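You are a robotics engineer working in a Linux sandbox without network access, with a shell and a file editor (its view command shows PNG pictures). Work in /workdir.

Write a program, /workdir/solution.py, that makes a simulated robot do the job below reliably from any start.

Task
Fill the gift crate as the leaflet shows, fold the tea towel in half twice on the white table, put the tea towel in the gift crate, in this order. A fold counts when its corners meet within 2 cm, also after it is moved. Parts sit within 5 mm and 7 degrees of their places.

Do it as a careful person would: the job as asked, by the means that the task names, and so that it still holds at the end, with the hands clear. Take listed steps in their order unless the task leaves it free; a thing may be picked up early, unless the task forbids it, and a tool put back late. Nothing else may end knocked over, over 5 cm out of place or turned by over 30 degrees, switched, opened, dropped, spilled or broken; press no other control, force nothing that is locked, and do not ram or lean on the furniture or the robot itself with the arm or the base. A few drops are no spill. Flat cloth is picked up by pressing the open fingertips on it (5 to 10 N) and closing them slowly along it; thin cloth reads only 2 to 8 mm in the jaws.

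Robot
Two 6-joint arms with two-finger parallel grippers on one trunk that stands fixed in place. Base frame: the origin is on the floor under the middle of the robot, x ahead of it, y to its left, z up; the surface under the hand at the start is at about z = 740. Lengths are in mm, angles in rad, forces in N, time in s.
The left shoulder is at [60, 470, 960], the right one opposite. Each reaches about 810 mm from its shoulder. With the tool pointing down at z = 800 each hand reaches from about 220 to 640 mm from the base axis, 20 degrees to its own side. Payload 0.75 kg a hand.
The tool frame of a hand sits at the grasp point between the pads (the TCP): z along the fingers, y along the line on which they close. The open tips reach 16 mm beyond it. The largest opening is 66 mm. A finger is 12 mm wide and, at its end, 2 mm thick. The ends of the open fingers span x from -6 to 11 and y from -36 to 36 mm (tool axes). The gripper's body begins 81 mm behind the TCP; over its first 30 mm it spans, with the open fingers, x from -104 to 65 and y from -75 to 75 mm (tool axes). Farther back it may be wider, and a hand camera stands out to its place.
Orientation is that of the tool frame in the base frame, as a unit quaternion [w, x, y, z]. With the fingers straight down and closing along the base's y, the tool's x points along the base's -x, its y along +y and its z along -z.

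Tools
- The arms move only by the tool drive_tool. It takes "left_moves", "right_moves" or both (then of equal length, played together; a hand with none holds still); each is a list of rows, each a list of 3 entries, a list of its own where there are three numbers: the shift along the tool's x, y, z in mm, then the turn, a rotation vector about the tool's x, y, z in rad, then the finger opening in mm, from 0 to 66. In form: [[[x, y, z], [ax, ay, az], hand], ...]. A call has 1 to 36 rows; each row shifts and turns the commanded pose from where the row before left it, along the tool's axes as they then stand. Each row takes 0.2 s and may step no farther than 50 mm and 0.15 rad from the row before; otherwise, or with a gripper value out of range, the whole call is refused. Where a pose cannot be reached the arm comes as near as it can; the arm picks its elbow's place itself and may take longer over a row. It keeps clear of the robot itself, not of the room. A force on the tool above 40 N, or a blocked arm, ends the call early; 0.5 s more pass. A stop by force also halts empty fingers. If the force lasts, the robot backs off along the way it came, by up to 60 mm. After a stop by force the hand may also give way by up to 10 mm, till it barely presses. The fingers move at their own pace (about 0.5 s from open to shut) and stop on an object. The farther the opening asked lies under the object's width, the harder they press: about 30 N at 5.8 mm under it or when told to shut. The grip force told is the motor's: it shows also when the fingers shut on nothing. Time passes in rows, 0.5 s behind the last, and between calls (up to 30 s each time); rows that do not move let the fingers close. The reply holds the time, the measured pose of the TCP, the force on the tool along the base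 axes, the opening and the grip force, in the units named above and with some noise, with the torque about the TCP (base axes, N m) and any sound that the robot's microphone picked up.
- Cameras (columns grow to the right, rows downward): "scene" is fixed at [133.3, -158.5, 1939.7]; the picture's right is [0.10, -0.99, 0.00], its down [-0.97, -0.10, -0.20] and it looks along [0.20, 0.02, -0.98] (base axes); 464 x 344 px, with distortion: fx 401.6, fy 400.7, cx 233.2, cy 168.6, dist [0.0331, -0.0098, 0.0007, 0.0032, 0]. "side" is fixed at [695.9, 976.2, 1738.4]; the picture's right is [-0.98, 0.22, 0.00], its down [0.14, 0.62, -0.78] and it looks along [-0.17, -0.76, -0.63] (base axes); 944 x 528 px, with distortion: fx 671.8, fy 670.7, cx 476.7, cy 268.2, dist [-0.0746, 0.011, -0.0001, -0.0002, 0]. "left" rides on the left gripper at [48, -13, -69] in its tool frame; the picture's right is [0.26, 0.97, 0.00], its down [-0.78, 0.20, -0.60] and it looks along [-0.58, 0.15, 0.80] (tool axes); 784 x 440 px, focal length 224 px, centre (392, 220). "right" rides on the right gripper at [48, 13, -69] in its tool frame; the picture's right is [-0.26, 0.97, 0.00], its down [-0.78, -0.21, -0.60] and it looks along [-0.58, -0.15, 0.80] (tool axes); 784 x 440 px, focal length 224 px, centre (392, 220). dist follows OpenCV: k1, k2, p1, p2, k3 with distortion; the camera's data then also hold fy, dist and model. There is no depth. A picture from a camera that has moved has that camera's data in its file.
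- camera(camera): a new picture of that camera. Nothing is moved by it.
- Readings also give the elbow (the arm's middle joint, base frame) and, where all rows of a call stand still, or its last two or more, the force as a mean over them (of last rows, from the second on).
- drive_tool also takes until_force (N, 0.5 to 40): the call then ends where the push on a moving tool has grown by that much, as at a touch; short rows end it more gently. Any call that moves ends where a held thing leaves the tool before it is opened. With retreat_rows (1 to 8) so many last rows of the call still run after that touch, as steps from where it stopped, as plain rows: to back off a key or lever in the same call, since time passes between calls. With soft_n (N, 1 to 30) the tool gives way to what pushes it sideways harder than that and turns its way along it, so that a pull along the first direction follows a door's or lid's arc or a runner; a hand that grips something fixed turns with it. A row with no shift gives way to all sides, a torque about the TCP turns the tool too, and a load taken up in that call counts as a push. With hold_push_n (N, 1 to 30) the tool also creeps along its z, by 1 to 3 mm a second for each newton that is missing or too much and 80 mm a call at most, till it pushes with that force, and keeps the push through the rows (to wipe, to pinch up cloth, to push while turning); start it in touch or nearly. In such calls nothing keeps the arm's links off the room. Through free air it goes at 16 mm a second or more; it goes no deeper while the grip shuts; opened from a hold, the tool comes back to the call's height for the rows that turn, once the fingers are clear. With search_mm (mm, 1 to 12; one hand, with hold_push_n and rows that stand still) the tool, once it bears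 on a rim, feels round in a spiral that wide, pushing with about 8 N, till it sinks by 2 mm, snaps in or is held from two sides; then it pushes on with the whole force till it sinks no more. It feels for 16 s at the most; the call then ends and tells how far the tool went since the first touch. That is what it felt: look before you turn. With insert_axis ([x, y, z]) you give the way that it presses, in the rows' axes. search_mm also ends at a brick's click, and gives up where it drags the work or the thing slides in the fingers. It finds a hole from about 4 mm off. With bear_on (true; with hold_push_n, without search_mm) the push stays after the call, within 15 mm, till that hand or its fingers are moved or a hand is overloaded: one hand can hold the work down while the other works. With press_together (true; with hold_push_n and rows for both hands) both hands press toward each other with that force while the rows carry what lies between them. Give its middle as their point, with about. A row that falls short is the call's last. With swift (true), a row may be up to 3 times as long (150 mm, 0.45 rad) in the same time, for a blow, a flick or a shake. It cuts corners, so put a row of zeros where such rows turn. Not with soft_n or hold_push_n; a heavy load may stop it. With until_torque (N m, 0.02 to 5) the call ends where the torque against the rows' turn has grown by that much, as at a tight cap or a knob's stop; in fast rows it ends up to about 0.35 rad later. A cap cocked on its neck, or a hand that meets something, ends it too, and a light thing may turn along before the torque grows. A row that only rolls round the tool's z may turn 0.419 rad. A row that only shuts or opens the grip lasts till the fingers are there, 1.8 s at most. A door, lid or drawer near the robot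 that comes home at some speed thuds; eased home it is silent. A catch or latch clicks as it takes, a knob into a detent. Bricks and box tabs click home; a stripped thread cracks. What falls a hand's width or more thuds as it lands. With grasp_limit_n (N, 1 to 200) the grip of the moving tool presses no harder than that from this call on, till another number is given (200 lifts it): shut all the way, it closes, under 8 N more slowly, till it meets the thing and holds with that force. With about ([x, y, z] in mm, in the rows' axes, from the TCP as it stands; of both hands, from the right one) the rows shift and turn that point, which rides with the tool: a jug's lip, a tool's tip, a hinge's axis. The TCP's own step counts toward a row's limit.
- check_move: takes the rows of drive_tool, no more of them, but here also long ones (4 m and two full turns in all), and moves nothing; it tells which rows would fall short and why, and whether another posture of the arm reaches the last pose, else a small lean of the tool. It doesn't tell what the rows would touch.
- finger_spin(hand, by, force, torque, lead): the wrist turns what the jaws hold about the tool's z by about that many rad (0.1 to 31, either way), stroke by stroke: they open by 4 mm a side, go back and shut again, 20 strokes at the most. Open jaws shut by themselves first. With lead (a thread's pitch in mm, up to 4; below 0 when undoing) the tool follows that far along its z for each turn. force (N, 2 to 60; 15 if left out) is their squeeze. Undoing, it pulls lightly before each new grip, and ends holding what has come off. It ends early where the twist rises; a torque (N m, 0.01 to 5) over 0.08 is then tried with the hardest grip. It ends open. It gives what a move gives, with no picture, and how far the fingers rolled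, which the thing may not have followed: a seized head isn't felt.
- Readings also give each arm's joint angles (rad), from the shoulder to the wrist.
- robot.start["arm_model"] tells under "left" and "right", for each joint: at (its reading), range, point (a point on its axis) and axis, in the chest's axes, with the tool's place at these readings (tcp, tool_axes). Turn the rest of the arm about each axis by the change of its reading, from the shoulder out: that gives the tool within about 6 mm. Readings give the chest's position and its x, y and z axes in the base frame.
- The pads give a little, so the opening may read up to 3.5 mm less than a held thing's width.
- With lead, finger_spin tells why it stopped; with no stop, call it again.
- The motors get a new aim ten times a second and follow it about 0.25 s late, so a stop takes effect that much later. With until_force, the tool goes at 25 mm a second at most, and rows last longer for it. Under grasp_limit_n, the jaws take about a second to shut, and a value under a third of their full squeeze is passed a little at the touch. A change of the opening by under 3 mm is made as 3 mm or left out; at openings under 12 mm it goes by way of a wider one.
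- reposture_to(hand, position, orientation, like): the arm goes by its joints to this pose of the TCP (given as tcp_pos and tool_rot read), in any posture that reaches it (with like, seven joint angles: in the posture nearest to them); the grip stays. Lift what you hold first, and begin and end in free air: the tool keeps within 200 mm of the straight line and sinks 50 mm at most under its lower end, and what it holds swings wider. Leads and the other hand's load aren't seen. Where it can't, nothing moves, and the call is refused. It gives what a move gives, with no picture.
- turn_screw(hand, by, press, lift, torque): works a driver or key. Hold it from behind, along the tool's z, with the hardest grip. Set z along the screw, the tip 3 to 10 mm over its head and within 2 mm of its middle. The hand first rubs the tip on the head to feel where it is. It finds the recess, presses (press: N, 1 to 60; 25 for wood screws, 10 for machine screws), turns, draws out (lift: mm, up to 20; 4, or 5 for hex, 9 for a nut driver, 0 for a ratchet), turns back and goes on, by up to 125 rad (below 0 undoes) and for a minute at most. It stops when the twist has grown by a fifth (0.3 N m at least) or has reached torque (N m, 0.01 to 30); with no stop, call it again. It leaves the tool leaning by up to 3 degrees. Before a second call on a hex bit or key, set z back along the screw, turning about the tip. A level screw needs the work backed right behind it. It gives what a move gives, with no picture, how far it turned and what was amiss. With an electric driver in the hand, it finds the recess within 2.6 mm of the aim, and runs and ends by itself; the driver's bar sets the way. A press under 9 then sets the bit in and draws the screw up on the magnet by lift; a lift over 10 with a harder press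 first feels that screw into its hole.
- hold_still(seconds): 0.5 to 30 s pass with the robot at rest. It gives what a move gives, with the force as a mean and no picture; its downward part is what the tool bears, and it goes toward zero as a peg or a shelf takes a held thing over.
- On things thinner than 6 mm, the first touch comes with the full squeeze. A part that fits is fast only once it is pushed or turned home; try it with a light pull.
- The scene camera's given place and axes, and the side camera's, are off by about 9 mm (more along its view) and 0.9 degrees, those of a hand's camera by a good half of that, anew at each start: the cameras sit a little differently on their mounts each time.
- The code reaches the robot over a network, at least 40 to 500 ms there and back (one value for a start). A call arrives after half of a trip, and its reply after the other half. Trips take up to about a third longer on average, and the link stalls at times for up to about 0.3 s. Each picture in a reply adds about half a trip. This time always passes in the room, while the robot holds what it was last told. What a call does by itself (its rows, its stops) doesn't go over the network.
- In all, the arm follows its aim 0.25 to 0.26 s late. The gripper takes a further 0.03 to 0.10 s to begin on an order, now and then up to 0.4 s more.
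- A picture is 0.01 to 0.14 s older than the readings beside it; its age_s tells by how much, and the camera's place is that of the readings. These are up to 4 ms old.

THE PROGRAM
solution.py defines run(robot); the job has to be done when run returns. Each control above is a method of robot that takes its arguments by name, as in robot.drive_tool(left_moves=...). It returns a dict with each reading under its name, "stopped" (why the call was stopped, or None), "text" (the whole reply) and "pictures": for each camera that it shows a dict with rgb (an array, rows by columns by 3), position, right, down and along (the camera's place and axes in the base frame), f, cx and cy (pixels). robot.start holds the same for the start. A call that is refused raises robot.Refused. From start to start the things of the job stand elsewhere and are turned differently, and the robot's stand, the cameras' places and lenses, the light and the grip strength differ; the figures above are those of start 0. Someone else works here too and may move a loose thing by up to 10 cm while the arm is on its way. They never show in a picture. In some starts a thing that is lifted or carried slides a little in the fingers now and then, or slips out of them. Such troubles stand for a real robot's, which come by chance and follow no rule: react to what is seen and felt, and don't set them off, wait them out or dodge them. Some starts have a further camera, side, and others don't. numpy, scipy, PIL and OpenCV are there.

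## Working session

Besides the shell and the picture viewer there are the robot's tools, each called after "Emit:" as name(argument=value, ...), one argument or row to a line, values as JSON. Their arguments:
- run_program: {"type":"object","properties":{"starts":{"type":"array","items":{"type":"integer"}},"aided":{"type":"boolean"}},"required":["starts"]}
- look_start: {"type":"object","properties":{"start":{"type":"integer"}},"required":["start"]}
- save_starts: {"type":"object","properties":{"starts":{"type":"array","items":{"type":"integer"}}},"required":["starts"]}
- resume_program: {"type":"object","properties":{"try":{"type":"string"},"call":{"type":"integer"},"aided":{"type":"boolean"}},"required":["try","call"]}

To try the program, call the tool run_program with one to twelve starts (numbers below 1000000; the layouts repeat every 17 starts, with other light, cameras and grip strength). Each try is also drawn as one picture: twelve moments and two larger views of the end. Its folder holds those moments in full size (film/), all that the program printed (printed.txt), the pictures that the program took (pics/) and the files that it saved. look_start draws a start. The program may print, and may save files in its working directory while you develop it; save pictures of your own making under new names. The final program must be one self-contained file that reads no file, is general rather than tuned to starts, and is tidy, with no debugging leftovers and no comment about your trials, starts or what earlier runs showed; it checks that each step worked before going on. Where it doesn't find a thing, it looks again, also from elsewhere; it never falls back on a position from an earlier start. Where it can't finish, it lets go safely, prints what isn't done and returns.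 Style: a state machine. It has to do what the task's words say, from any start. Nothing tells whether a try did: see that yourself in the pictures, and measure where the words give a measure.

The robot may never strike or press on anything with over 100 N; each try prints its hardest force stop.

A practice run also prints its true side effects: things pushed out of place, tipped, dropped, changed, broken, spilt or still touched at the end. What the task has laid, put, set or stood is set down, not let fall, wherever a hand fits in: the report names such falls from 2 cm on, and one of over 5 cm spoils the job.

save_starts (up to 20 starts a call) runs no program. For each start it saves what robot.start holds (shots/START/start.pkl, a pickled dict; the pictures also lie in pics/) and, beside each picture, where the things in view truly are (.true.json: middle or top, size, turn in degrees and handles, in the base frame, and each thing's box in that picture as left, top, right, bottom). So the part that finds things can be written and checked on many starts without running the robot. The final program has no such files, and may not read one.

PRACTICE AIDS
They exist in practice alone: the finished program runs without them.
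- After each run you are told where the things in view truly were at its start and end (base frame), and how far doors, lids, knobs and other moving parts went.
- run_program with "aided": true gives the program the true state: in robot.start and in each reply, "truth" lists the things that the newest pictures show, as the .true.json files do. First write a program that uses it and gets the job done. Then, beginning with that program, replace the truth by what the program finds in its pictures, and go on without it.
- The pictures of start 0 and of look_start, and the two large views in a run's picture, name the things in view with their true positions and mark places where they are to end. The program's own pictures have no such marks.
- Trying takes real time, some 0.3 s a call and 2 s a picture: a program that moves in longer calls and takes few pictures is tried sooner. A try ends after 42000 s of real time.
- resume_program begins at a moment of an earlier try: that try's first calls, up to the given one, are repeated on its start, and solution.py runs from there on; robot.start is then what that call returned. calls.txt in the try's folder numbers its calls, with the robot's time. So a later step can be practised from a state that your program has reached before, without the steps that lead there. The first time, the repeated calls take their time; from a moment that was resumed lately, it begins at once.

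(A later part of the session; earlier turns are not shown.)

```bash
cd /workdir; sed -n '/    def solve(self, T)/,/    def foot/p;/    def strain/,/    def between/p;/^class Path/,$p' src/c_arm.py; grep -h "closed" runs/022_*/dbg.txt | awk '{print int($4*2+.5)/2}' | sort -n | uniq -c | tr '\n' ';'; grep -n "def runlog" -A8 lib0.py
```

```text
    def solve(self, T):
        """Joint angles for a tool pose as it is read, or for the nearest one in reach."""
        w = T[:3, 3] - T[:3, 2] * self.length - self.shoulder
        d, rise = min(max(norm(w), 100), self.upper + self.fore - 1), math.asin(w[2] / norm(w))
        lift = rise + math.acos((self.upper ** 2 + d * d - self.fore ** 2) / (2 * self.upper * d))
        pitch = math.acos((self.fore ** 2 + d * d - self.upper ** 2) / (2 * self.fore * d)) - rise
        M = (rot(heading(w) * UP) @ rot(pitch * EY)).T @ T[:3, :3] @ FLANGE.T
        return vec(heading(w), math.pi / 2 - lift - self.crook, pitch + lift + self.crook,
                   math.atan2(M[1, 0], -M[2, 0]), math.acos(min(1, M[0, 0])), math.atan2(M[0, 1], M[0, 2]))

    def foot(self, error):
    def strain(self, T):
        """How awkward it is to hold the tool at T; infinite where it is out of easy reach."""
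        spare = self.upper + self.fore - norm(T[:3, 3] - T[:3, 2] * self.length - self.shoulder - self.error[6:9])
        if not 8 < spare < 470:
            return math.inf
        q = self.joints_for(T)
        if q[4] < 0.22 or (q < self.limits[:, 0] + 0.04).any() or (q > self.limits[:, 1] - 0.04).any():
            return math.inf
        return 3 * ramp(spare, 90, 8) ** 2 + 2 * ramp(q[4], 0.7, 0.22) ** 2 + (q[3] / 2) ** 2 + (q[5] / 3) ** 4

    def between(self, A, B, step, eased=False):
class Path:
    """Rows for one arm, given as true poses. Each joint is led by as much as its friction holds it back."""

    def __init__(self, arm):
        self.arm, self.rows = arm, []
        self.end, self.opening = arm.goal, arm.opening
        self.trim, self.play, self.wanted = arm.trim, arm.play, arm.aim + arm.trim

    def add(self, T):
        arm = self.arm
        aim = arm.joints_for(T)
        self.play = np.clip(self.play + (aim + self.trim - self.wanted) / 0.0008, -1, 1)
        self.end, self.wanted = T, aim + self.trim
        stretch = norm((T[:3, 3] - 100 * T[:3, 2] - arm.shoulder)[:2]) / 500
        lead = self.play * (FRICTION + stretch * STRETCH_FRICTION) - stretch * STRETCH_SAG
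        self.rows.append((arm.links(self.wanted + lead)[2], self.opening, aim, self.trim, self.play))
        return self

    def correct(self, gain=1.0, height=True):
        """Make up for what the arm stands off its goal; with height false, only sideways."""
        arm = self.arm
        goal = arm.goal if height else pose(at_height(arm.goal[:3, 3], arm.pose[2, 3]), arm.goal[:3, :3])
        self.trim = np.clip(self.trim + gain * (arm.joints_for(goal) - arm.joints_for(arm.pose)), -0.05, 0.05)
        return self

    def open(self, opening):
        """Set the opening for the rows that follow."""
        self.opening = float(np.clip(opening, 0, OPEN))
        return self

    def wait(self, rows):
        for _ in range(rows):
            self.add(self.end)
        return self

    def line(self, T, step=40.0, rows=None):
        """Straight to T, at most `step` mm a row. A correction fades on the way."""
        first, way = self.end, gap(self.end, T)
        rows = rows or math.ceil(max(norm(way[:3]) / step, norm(way[3:]) / min(0.13, step / 150), 1))
        for i in range(rows):
            self.trim = self.trim * (1 - 0.8 * ramp(norm(way[:3]), 70, 130)) ** (1 / rows)
            self.add(nudged(first, way * (i + 1) / rows))
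        return self

    def glide(self, T, point, rows):
        """To T with a point of the tool going straight, and the joints turning about evenly."""
        q0, q1, begin, end = *map(self.arm.joints_for, (self.end, T)), apply(self.end, point), apply(T, point)
        for s in np.arange(1, rows + 1) / rows:
            turned = self.arm.pose_at(q0 + (q1 - q0) * s)
            self.trim = self.trim * (1 - 0.8 * ramp(norm(end - begin), 70, 130)) ** (1 / rows)
            self.add(shifted(turned, begin + (end - begin) * s - apply(turned, point)))
        return self

    def by(self, d, step=40.0):
        return self.line(shifted(self.end, d), step)

    def swing(self, T, step=100.0):
        """To T with all joints turning evenly."""
        track, trim = self.arm.between(self.end, T, step, eased=True), self.trim
        for i, place in enumerate(track, 1):
            self.trim = trim * (1 - i / len(track))
            self.add(place)
        return self
      6 3;     24 5;     10 5.5;      5 6;      1 7.5;      2 8;      6 17.5;      1 18;      2 42.5;     10 43;     10 43.5;     20 44;18:def runlog(d):
19-    out=[]
20-    with open(f'runs/{d}/log.pkl','rb') as f:
21-        while True:
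22-            try: out.append(pickle.load(f))
23-            except EOFError: break
24-    return out
25-def views(d):
26-    "pictures with the last readings: list of (n, cam, pic, readings)"
```

```bash
cd /workdir; ls; ls src exp tmp | head -150; wc -l src/*
```

```text
build.sh
d.sh
e.sh
ed.py
exp
lib0.py
pics
runs
shots
show.py
solution.py
src
start0
tmp
exp:
aid.py
cm.py
core0.py
crate0.py
dev.py
e1.py
e2.py
e3.py
e4.py
e5.py
e6.py
full.py
logger.py
p1.py
p2.py
p3.py
q1.py
q2.py
q3.py
q4.py
q5.py
q6.py
q7.py
res.py
res1.py
v1.py
v2.py

src:
a_geom.py
b_view.py
c_arm.py
d_rig.py
e_models.py
f_plan.py
g_bench.py
h_fill.py
i_towel.py
j_job.py

tmp:
a.png
b.png
c1.py
cal.pkl
cm.py
d1.py
d2.py
dim.py
dry.txt
e.py
f1.py
f1.txt
f2.txt
fake.py
fake3.py
fing.pkl
fits.pkl
fits2.pkl
hang.py
i_towel_022.py
i_towel_023.py
i_towel_027.py
i_towel_038.py
i_towel_039.py
i_towel_046.py
i_towel_old.py
lay.pkl
leaf.pkl
lg.py
m1.py
m2.py
m3.py
o.txt
o1.txt
o2.txt
p1.py
pick.py
pl2.py
plan.py
plans.py
r16.py
sc.py
sh.py
smoke.py
sol_dry.py
src_044
src_048
sz.py
t.py
t1.py
t2.py
tipv.py
top.py
tr.py
turn.py
wf.py
   178 src/a_geom.py
   240 src/b_view.py
   215 src/c_arm.py
   210 src/d_rig.py
   224 src/e_models.py
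   182 src/f_plan.py
   263 src/g_bench.py
   401 src/h_fill.py
   664 src/i_towel.py
   106 src/j_job.py
  2683 total
```

```bash
cd /workdir; cat src/a_geom.py src/b_view.py
```

```text
import collections
import contextlib
import copy
import enum
import functools
import itertools
import math
import re

import cv2
import numpy as np
from scipy import ndimage
from scipy.interpolate import CubicHermiteSpline
from scipy.optimize import least_squares
from scipy.spatial import ConvexHull
from scipy.spatial.transform import Rotation

cv2.setNumThreads(1)

# --------------------------------------------------------------------------
# Geometry. Poses are 4x4 matrices, lengths mm, angles rad.
# --------------------------------------------------------------------------

DEG = math.pi / 180
EX, EY, UP = np.eye(3)
TOOL_DOWN = np.diag([-1.0, 1.0, -1.0])


def vec(*v):
    return np.array(v, float)


def norm(v):
    return float(np.linalg.norm(v))


def unit(v):
    v = np.asarray(v, float)
    return v / (np.linalg.norm(v, axis=-1, keepdims=True) + 1e-12)


def wrap(angle, period=2 * math.pi):
    return (angle + period / 2) % period - period / 2


def ramp(x, zero, one):
    return np.clip((x - zero) / (one - zero), 0, 1)


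def heading(v):
    return math.atan2(v[1], v[0])


def toward(angle):
    return vec(math.cos(angle), math.sin(angle), 0)


def at_height(p, z):
    return vec(p[0], p[1], z)


def rot(v):
    return cv2.Rodrigues(np.asarray(v, float))[0]


def rotvec(R):
    return Rotation.from_matrix(R).as_rotvec()


def pose(p=(0, 0, 0), R=np.eye(3)):
    T = np.eye(4)
    T[:3, :3], T[:3, 3] = R, p
    return T


def level(p, yaw=0.0):
    return pose(p, rot(yaw * UP))


def twist(x):
    return pose(x[:3], rot(x[3:6]))


def inv(T):
    return pose(-T[:3, :3].T @ T[:3, 3], T[:3, :3].T)


def apply(T, points):
    return np.asarray(points, float) @ T[:3, :3].T + T[:3, 3]


def shifted(T, d):
    return pose(T[:3, 3] + d, T[:3, :3])


def nudged(T, x):
    """T shifted by x[:3] and turned about its own origin by x[3:], both in base axes."""
    return pose(T[:3, 3] + x[:3], rot(x[3:6]) @ T[:3, :3])


def gap(A, B):
    """The nudge that takes A to B."""
    return np.r_[B[:3, 3] - A[:3, 3], rotvec(B[:3, :3] @ A[:3, :3].T)]


def downward(yaw, lean=0.0, lean_to=None):
    """Tool axes: fingers down, camera looking toward yaw, tips leaning toward lean_to."""
    lean_to = yaw if lean_to is None else lean_to
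    return rot(-lean * toward(lean_to + math.pi / 2)) @ rot(yaw * UP) @ TOOL_DOWN


def tool_yaw(T):
    """The yaw that `downward` takes to give these axes."""
    R = T[:3, :3] @ TOOL_DOWN
    return math.atan2(R[1, 0] - R[0, 1], R[0, 0] + R[1, 1])


def box(lo, hi):
    return np.array(list(itertools.product(*zip(lo, hi))), float)


def cylinder(radius, low, high, sides=16):
    ring = [radius * (1 + 3.3 / sides ** 2) * toward(2 * math.pi * i / sides) for i in range(sides)]
    return np.array([p + z * UP for z in (low, high) for p in ring])


def ellipsoid(radii, height):
    rings = [cylinder(math.cos(a), math.sin(a), -math.sin(a), 12) for a in vec(11, 33, 55, 77) * DEG]
    return np.vstack(rings) * radii + height * UP


def pieces(a, b, length):
    """The line from a to b cut into short edges, as an array (n, 2, 3)."""
    a, b = np.asarray(a, float), np.asarray(b, float)
    p = np.linspace(a, b, max(1, round(norm(b - a) / length)) + 1)
    return np.stack([p[:-1], p[1:]], 1)


class Solid:
    """Convex parts, each given by its corners."""

    def __init__(self, *parts):
        self.parts = [np.asarray(part, float) for part in parts]
        self.planes, self.ridges, self.flanks = [], [], []
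        for part in self.parts:
            hull = ConvexHull(part)
            bends = [(i, j, k) for (i, k), j in np.ndenumerate(hull.neighbors)
                     if i < j and hull.equations[i, :3] @ hull.equations[j, :3] < 0.9999]
            self.planes.append(np.unique(hull.equations.round(4), axis=0))
            self.ridges.append(np.array([part[np.delete(hull.simplices[i], k)] for i, _, k in bends]))
            self.flanks.append(np.array([hull.equations[[i, j]] for i, j, _ in bends]))
        points = np.vstack(self.parts + [pieces(a, b, max(9, norm(b - a) / 30))[:, 0] for a, b in np.concatenate(self.ridges)])
        self.points = points[np.unique((points / 4).round(), axis=0, return_index=True)[1]]
        self.low, self.high = points.min(0), points.max(0)

    def silhouette(self, index, eye):
        """The edges that bound a part as seen from the eye, each with the part on its left."""
        facing = self.flanks[index] @ np.r_[eye, 1] > 0
        edges = self.ridges[index][facing[:, 0] != facing[:, 1]]
        side = np.cross(edges[:, 0] - eye, edges[:, 1] - eye) @ (self.parts[index].mean(0) - eye)
        return np.where(side[:, None, None] < 0, edges, edges[:, ::-1])

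    def distance(self, points, far):
        """How near some points come, up to `far`; below zero where they are inside."""
        points = points[((points > self.low - abs(far)) & (points < self.high + abs(far))).all(1)]
        if not len(points):
            return far
        return min(far, *((planes[:, :3] @ points.T + planes[:, 3:]).max(0).min() for planes in self.planes))


def clearance(solid, T, others, far=30.0):
    """The gap between a solid at T and other solids with their poses, up to `far`."""
    for other, place in others:
        relative = inv(place) @ T
        points = apply(relative, solid.points)
        if (points.min(0) < other.high + abs(far)).all() and (points.max(0) > other.low - abs(far)).all():
            far = solid.distance(apply(inv(relative), other.points), other.distance(points, far))
    return far


# --------------------------------------------------------------------------
# Pictures, and fitting the edges of a model to them
# --------------------------------------------------------------------------

TABLE = 740.0
# Direction (degrees) in the plane of log red and log blue over green, its tolerance, and full strength.
HUES = {"red": (2, 13, 0.7), "purple": (66, 18, 0.5), "yellow": (-83, 11, 0.6), "green": (-148, 25, 0.4),
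        "wood": (-50, 24, 0.24)}


def camera_pose(picture):
    axes = np.column_stack([picture["right"], picture["down"], picture["along"]])
    return pose(picture["position"], Rotation.from_matrix(axes).as_matrix())


def sample(image, pixels, outside=0):
    """Bilinear lookup of an image at an array of pixel places."""
    flat = np.clip(np.nan_to_num(pixels), -1e4, 1e4).astype(np.float32).reshape(-1, 2)
    padded = np.pad(flat, ((0, 512 - len(flat) % 512), (0, 0))).reshape(-1, 512, 2)
    values = cv2.remap(image, padded, None, cv2.INTER_LINEAR, borderValue=(outside,) * 4)
    values = values.reshape((-1,) + image.shape[2:])[:len(flat)]
    return values.reshape(np.shape(pixels)[:-1] + image.shape[2:])


class View:
    """A picture with its camera. `hidden` marks what the robot itself covers."""

    def __init__(self, picture, T=None, tints=None):
        self.tints = [] if tints is None else tints  # how white has looked in this camera's pictures
        self.rgb = np.asarray(picture["rgb"], np.float32)
        self.T = camera_pose(picture) if T is None else T
        self.focal = vec(picture["f"], picture.get("fy", picture["f"]))
        self.centre = vec(picture["cx"], picture["cy"]) - 0.5
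        self.dist = np.asarray(picture.get("dist", np.zeros(5)), float)
        self.hidden = np.zeros(self.rgb.shape[:2], np.uint8)

    @property
    def eye(self):
        return self.T[:3, 3]

    def project(self, points):
        c = (np.asarray(points, float) - self.eye) @ self.T[:3, :3]
        u = np.clip(c[..., :2] / np.maximum(c[..., 2:], 1e-3), -30, 30)
        if self.dist.any():
            k1, k2, p1, p2, k3 = self.dist
            x, y = u[..., :1], u[..., 1:]
            r = np.minimum(x * x + y * y, 1.5)
            skew = np.concatenate([2 * p1 * x * y + p2 * (r + 2 * x * x),
                                   p1 * (r + 2 * y * y) + 2 * p2 * x * y], -1)
            u = u * (1 + r * (k1 + r * (k2 + r * k3))) + skew
        return u * self.focal + self.centre

    def rays(self, pixels):
        u = (np.asarray(pixels, float) - self.centre) / self.focal
        if self.dist.any():
            u = cv2.undistortPoints(u.reshape(-1, 1, 2), np.eye(3), self.dist).reshape(u.shape)
        return unit(np.concatenate([u, np.ones_like(u[..., :1])], -1) @ self.T[:3, :3].T)

    def on_plane(self, pixels, point, normal=UP):
        d = self.rays(pixels)
        return self.eye + d * (((point - self.eye) @ normal) / (d @ normal))[..., None]

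    def on_level(self, pixels, z):
        return self.on_plane(pixels, z * UP)

    def shows(self, points):
        return sample(self.hidden, self.project(points), outside=255) == 0

    def cover(self, parts, margin=0):
        """A mask of the pixels that convex parts take up."""
        mask = np.zeros_like(self.hidden)
        for part in parts:
            depth = (part - self.eye) @ self.T[:3, 2] - 8
            front, back = depth > 0, depth <= 0
            share = depth[front, None] / (depth[front, None] - depth[back])
            cuts = part[front, None] + share[..., None] * (part[back] - part[front, None])
            if front.any():
                pixels = self.project(np.vstack([part[front], cuts.reshape(-1, 3)]))
                hull = cv2.convexHull(np.round(pixels).astype(np.int32))
                cv2.fillConvexPoly(mask, hull, 255)
                cv2.polylines(mask, [hull], True, 255, 2 * margin + 1)
        return mask

    def shades(self):
        """Log colours, counted from the white of the table."""
        spots = floor_plan((260, -250), (620, 400), 6, TABLE).reshape(-1, 3)
        colours = sample(self.rgb, self.project(spots[self.shows(spots)]))
        if len(colours) < 500:
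            colours = self.rgb[self.hidden == 0][::20]
        palest = colours.min(1)
        white = np.median(colours[palest >= np.percentile(palest, 65)], 0)
        self.tints.append(np.log((white + 1) / (white[1] + 1)))
        usual = np.median(self.tints, 0)
        white = (white[1] + 1) * np.exp(np.clip(self.tints[-1], usual - 0.05, usual + 0.05))
        return np.log(cv2.GaussianBlur(self.rgb, (0, 0), 0.6) / white + np.float32(0.04))

    def likeness(self, colour, where=...):
        """For each pixel, from 0 to 1, how much it has one of the HUES."""
        (hue, width, strength), shades = HUES[colour], self.shades[where]
        red, blue = (shades[..., i] - shades[..., 1] for i in (0, 2))
        off = abs(wrap(np.arctan2(blue, red) - hue * DEG)) / DEG
        return ramp(off, 1.6 * width, width) * ramp(np.hypot(red, blue), 0.4 * strength, strength)

    def read(self, image, points):
        """The values of an image of this view at points, not a number where they are out of sight."""
        return sample(np.where(self.hidden, np.nan, image).astype(np.float32), self.project(points), np.nan)


def floor_plan(low, high, cell, z):
    """A level grid of points; the first index runs along x."""
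    x, y = np.meshgrid(np.arange(low[0], high[0], cell), np.arange(low[1], high[1], cell), indexing="ij")
    return np.stack([x, y, np.full(x.shape, z)], -1).astype(float)


def behind_boxes(eye, points, boxes):
    """Which points are covered, seen from the eye, by axis-parallel boxes (low, high corner)."""
    boxes = np.asarray(boxes, float)
    d = (eye - points)[:, None] + 1e-9
    t0 = (boxes[:, 0] + 0.15 - points[:, None]) / d
    t1 = (boxes[:, 1] - 0.15 - points[:, None]) / d
    enter, leave = np.minimum(t0, t1).max(-1), np.maximum(t0, t1).min(-1)
    return ((enter < leave) & (leave > 0) & (enter < 1)).any(1)


def arc(centre, radius, count, first=0.0, last=2 * math.pi):
    """Short edges along a level circle, anticlockwise."""
    angles = np.linspace(first, last, count + 1)
    radius = radius * (1 + (angles[1] - angles[0]) ** 2 / 11)
    p = np.asarray(centre, float) + radius * np.array([toward(a) for a in angles])
    return np.stack([p[:-1], p[1:]], 1)


# How the colour left of an edge differs from that on its right.
ANY = vec(0, 0, 0)
LIGHTER = vec(0.4, 0.4, 0.2)
DARKER = -LIGHTER
WARMER = vec(1.2, 0.3, -1.5)


class EdgeFit:
    """Finds the parameters that lay a model's edges onto those in a picture.

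    `edges(x)` gives the edges (n, 2, 3) for parameters x, and `spread` is how far x may
    lie from zero. The result is `x`, its information matrix `info`, and the `share` of
    the `count` edges in sight that lie on an edge of the picture.
    """

    def __init__(self, view, edges, tones, spread, contrast=0.03):
        self.view, self.edges, self.contrast = view, edges, contrast
        self.spread = np.asarray(spread, float)
        self.x = np.zeros(len(spread))
        self.tones = np.broadcast_to(tones, (len(edges(self.x)), 3))
        self.info = np.zeros((len(spread),) * 2)
        self.share, self.count, self.score = 0.0, 0, 0.0
        self.random = np.random.default_rng(0)
        for scale in (1.0, 0.3):
            if not self.measure(scale):
                return
            self.search(scale)
        for _ in range(2):
            if not self.measure(0.0):
                return
            self.refine()

    def measure(self, scale):
        """Edge strength across each edge in sight, and how the edge moves with x."""
        view, edges = self.view, self.edges(self.x)
        ends = view.project(edges)
        along = ends[:, 1] - ends[:, 0]
        use = view.shows(edges).all(1) & view.shows(edges.mean(1)) & (np.hypot(*along.T) > 0.7)
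        self.used, self.count = use, int(use.sum())
        if self.count < 5:
            self.share = 0.0
            return False
        ends, along = ends[use], along[use]
        left = unit(along[:, ::-1] * (1, -1))
        moved = [view.project(self.edges(self.x + d)[use]).mean(1) for d in np.diag(self.spread * 1e-3)]
        self.slope = ((np.array(moved) - ends.mean(1)) * left).sum(-1).T / 1e-3
        self.reach = int(np.clip(3 * scale * np.linalg.norm(self.slope, axis=1).max(), 0, 70)) + 7
        spots = ends[:, :1] + np.linspace(0.1, 0.9, 7)[:, None] * along[:, None]
        offsets = np.arange(-self.reach, self.reach + 0.1, 0.5)
        spots = spots[:, :, None] + offsets[:, None] * left[:, None, None]
        colours = sample(view.rgb, spots).mean(1)
        covered = ndimage.maximum_filter1d(sample(view.hidden, spots, outside=255).max(1), 7) > 0
        level = ndimage.uniform_filter1d(colours.mean(-1), 41, mode="nearest") + 20
        change = 2 * ndimage.gaussian_filter1d(colours, 1.5, axis=1, order=1) / level[..., None]
        tones = self.tones[use]
        signed = np.einsum("ikc,ic->ik", change, tones)
        either = np.hypot(change @ LIGHTER, change @ WARMER)
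        self.strength = np.where(tones.any(1)[:, None], np.maximum(signed, 0), either) * ~covered
        self.covered = covered
        return True

    def search(self, scale):
        """Annealed random search for the best overall match."""
        merit = self.strength ** 2 / (self.strength ** 2 + (2 * self.contrast) ** 2)
        merit = (merit - 0.7 * ndimage.uniform_filter1d(merit, 25, mode="nearest")) * ~self.covered
        here = self.x / self.spread
        stiffness = self.slope.T @ self.slope / self.count
        rows = np.arange(self.count) * merit.shape[1]
        tries = self.random.normal(size=(4000, len(here))) * scale * 1.2
        tries[0] = 0
        for blur in (4.0, 2.5, 1.6, 1.0, 0.6):
            blur = min(blur, self.reach / 8)
            field = ndimage.gaussian_filter1d(ndimage.maximum_filter1d(merit, 2 * int(blur) + 1), 1.5 * blur)
            jitter = np.linalg.cholesky(np.linalg.inv(stiffness / (0.5 * blur) ** 2 + np.eye(len(here)) * 9))
            for _ in range(2):
                index = np.clip(2 * (tries @ self.slope.T + self.reach) + 0.5, 0, merit.shape[1] - 1)
                score = field.ravel()[index.astype(int) + rows].mean(1) - 0.003 * ((here + tries) ** 2).sum(1)
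                best = tries[np.argsort(-score)[:100]]
                offspring = np.repeat(best, 10, 0)
                tries = np.vstack([best, offspring + self.random.normal(size=offspring.shape) @ jitter.T])
        self.x = (here + best[0]) * self.spread

    def refine(self):
        """Robust least squares on the nearest strong edge."""
        s, rows = self.strength, np.arange(self.count)
        offsets = np.arange(s.shape[1]) / 2 - self.reach
        peaks = (s >= np.roll(s, 1, 1)) & (s > np.roll(s, -1, 1))
        k = np.clip((s * peaks * np.exp(-offsets ** 2 / 8)).argmax(1), 1, s.shape[1] - 2)
        before, top, after = s[rows, k - 1], s[rows, k], s[rows, k + 1]
        found = offsets[k] + np.clip(0.25 * (after - before) / (2 * top - before - after + 1e-9), -0.3, 0.3)
        trust = top ** 2 / (top ** 2 + self.contrast ** 2)
        # Blur lets a thing seem to swell or shrink, which is one more unknown.
        slope, here = np.c_[self.slope, np.full(self.count, 0.3)], np.r_[self.x / self.spread, 0]
        step = np.zeros(len(here))
        for width in (2.0, 1.2, 0.8, 0.6):
            weight = trust / (1 + ((found - slope @ step) / width) ** 2) ** 2 / 0.5 ** 2
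            info = (slope.T * weight) @ slope
            step = np.linalg.solve(info + np.eye(len(here)), slope.T @ (weight * found) - here)
        self.x = (here + step)[:-1] * self.spread
        info = info - np.outer(info[-1], info[-1]) / (info[-1, -1] + 1)
        self.info = info[:-1, :-1] / np.outer(self.spread, self.spread)
        self.miss = found - slope @ step
        self.matched = (abs(self.miss) < 1.0) & (top > 0.6 * self.contrast)
        self.share = float(self.matched.mean())
        self.score = float((trust * np.exp(-self.miss ** 2)).mean())
```

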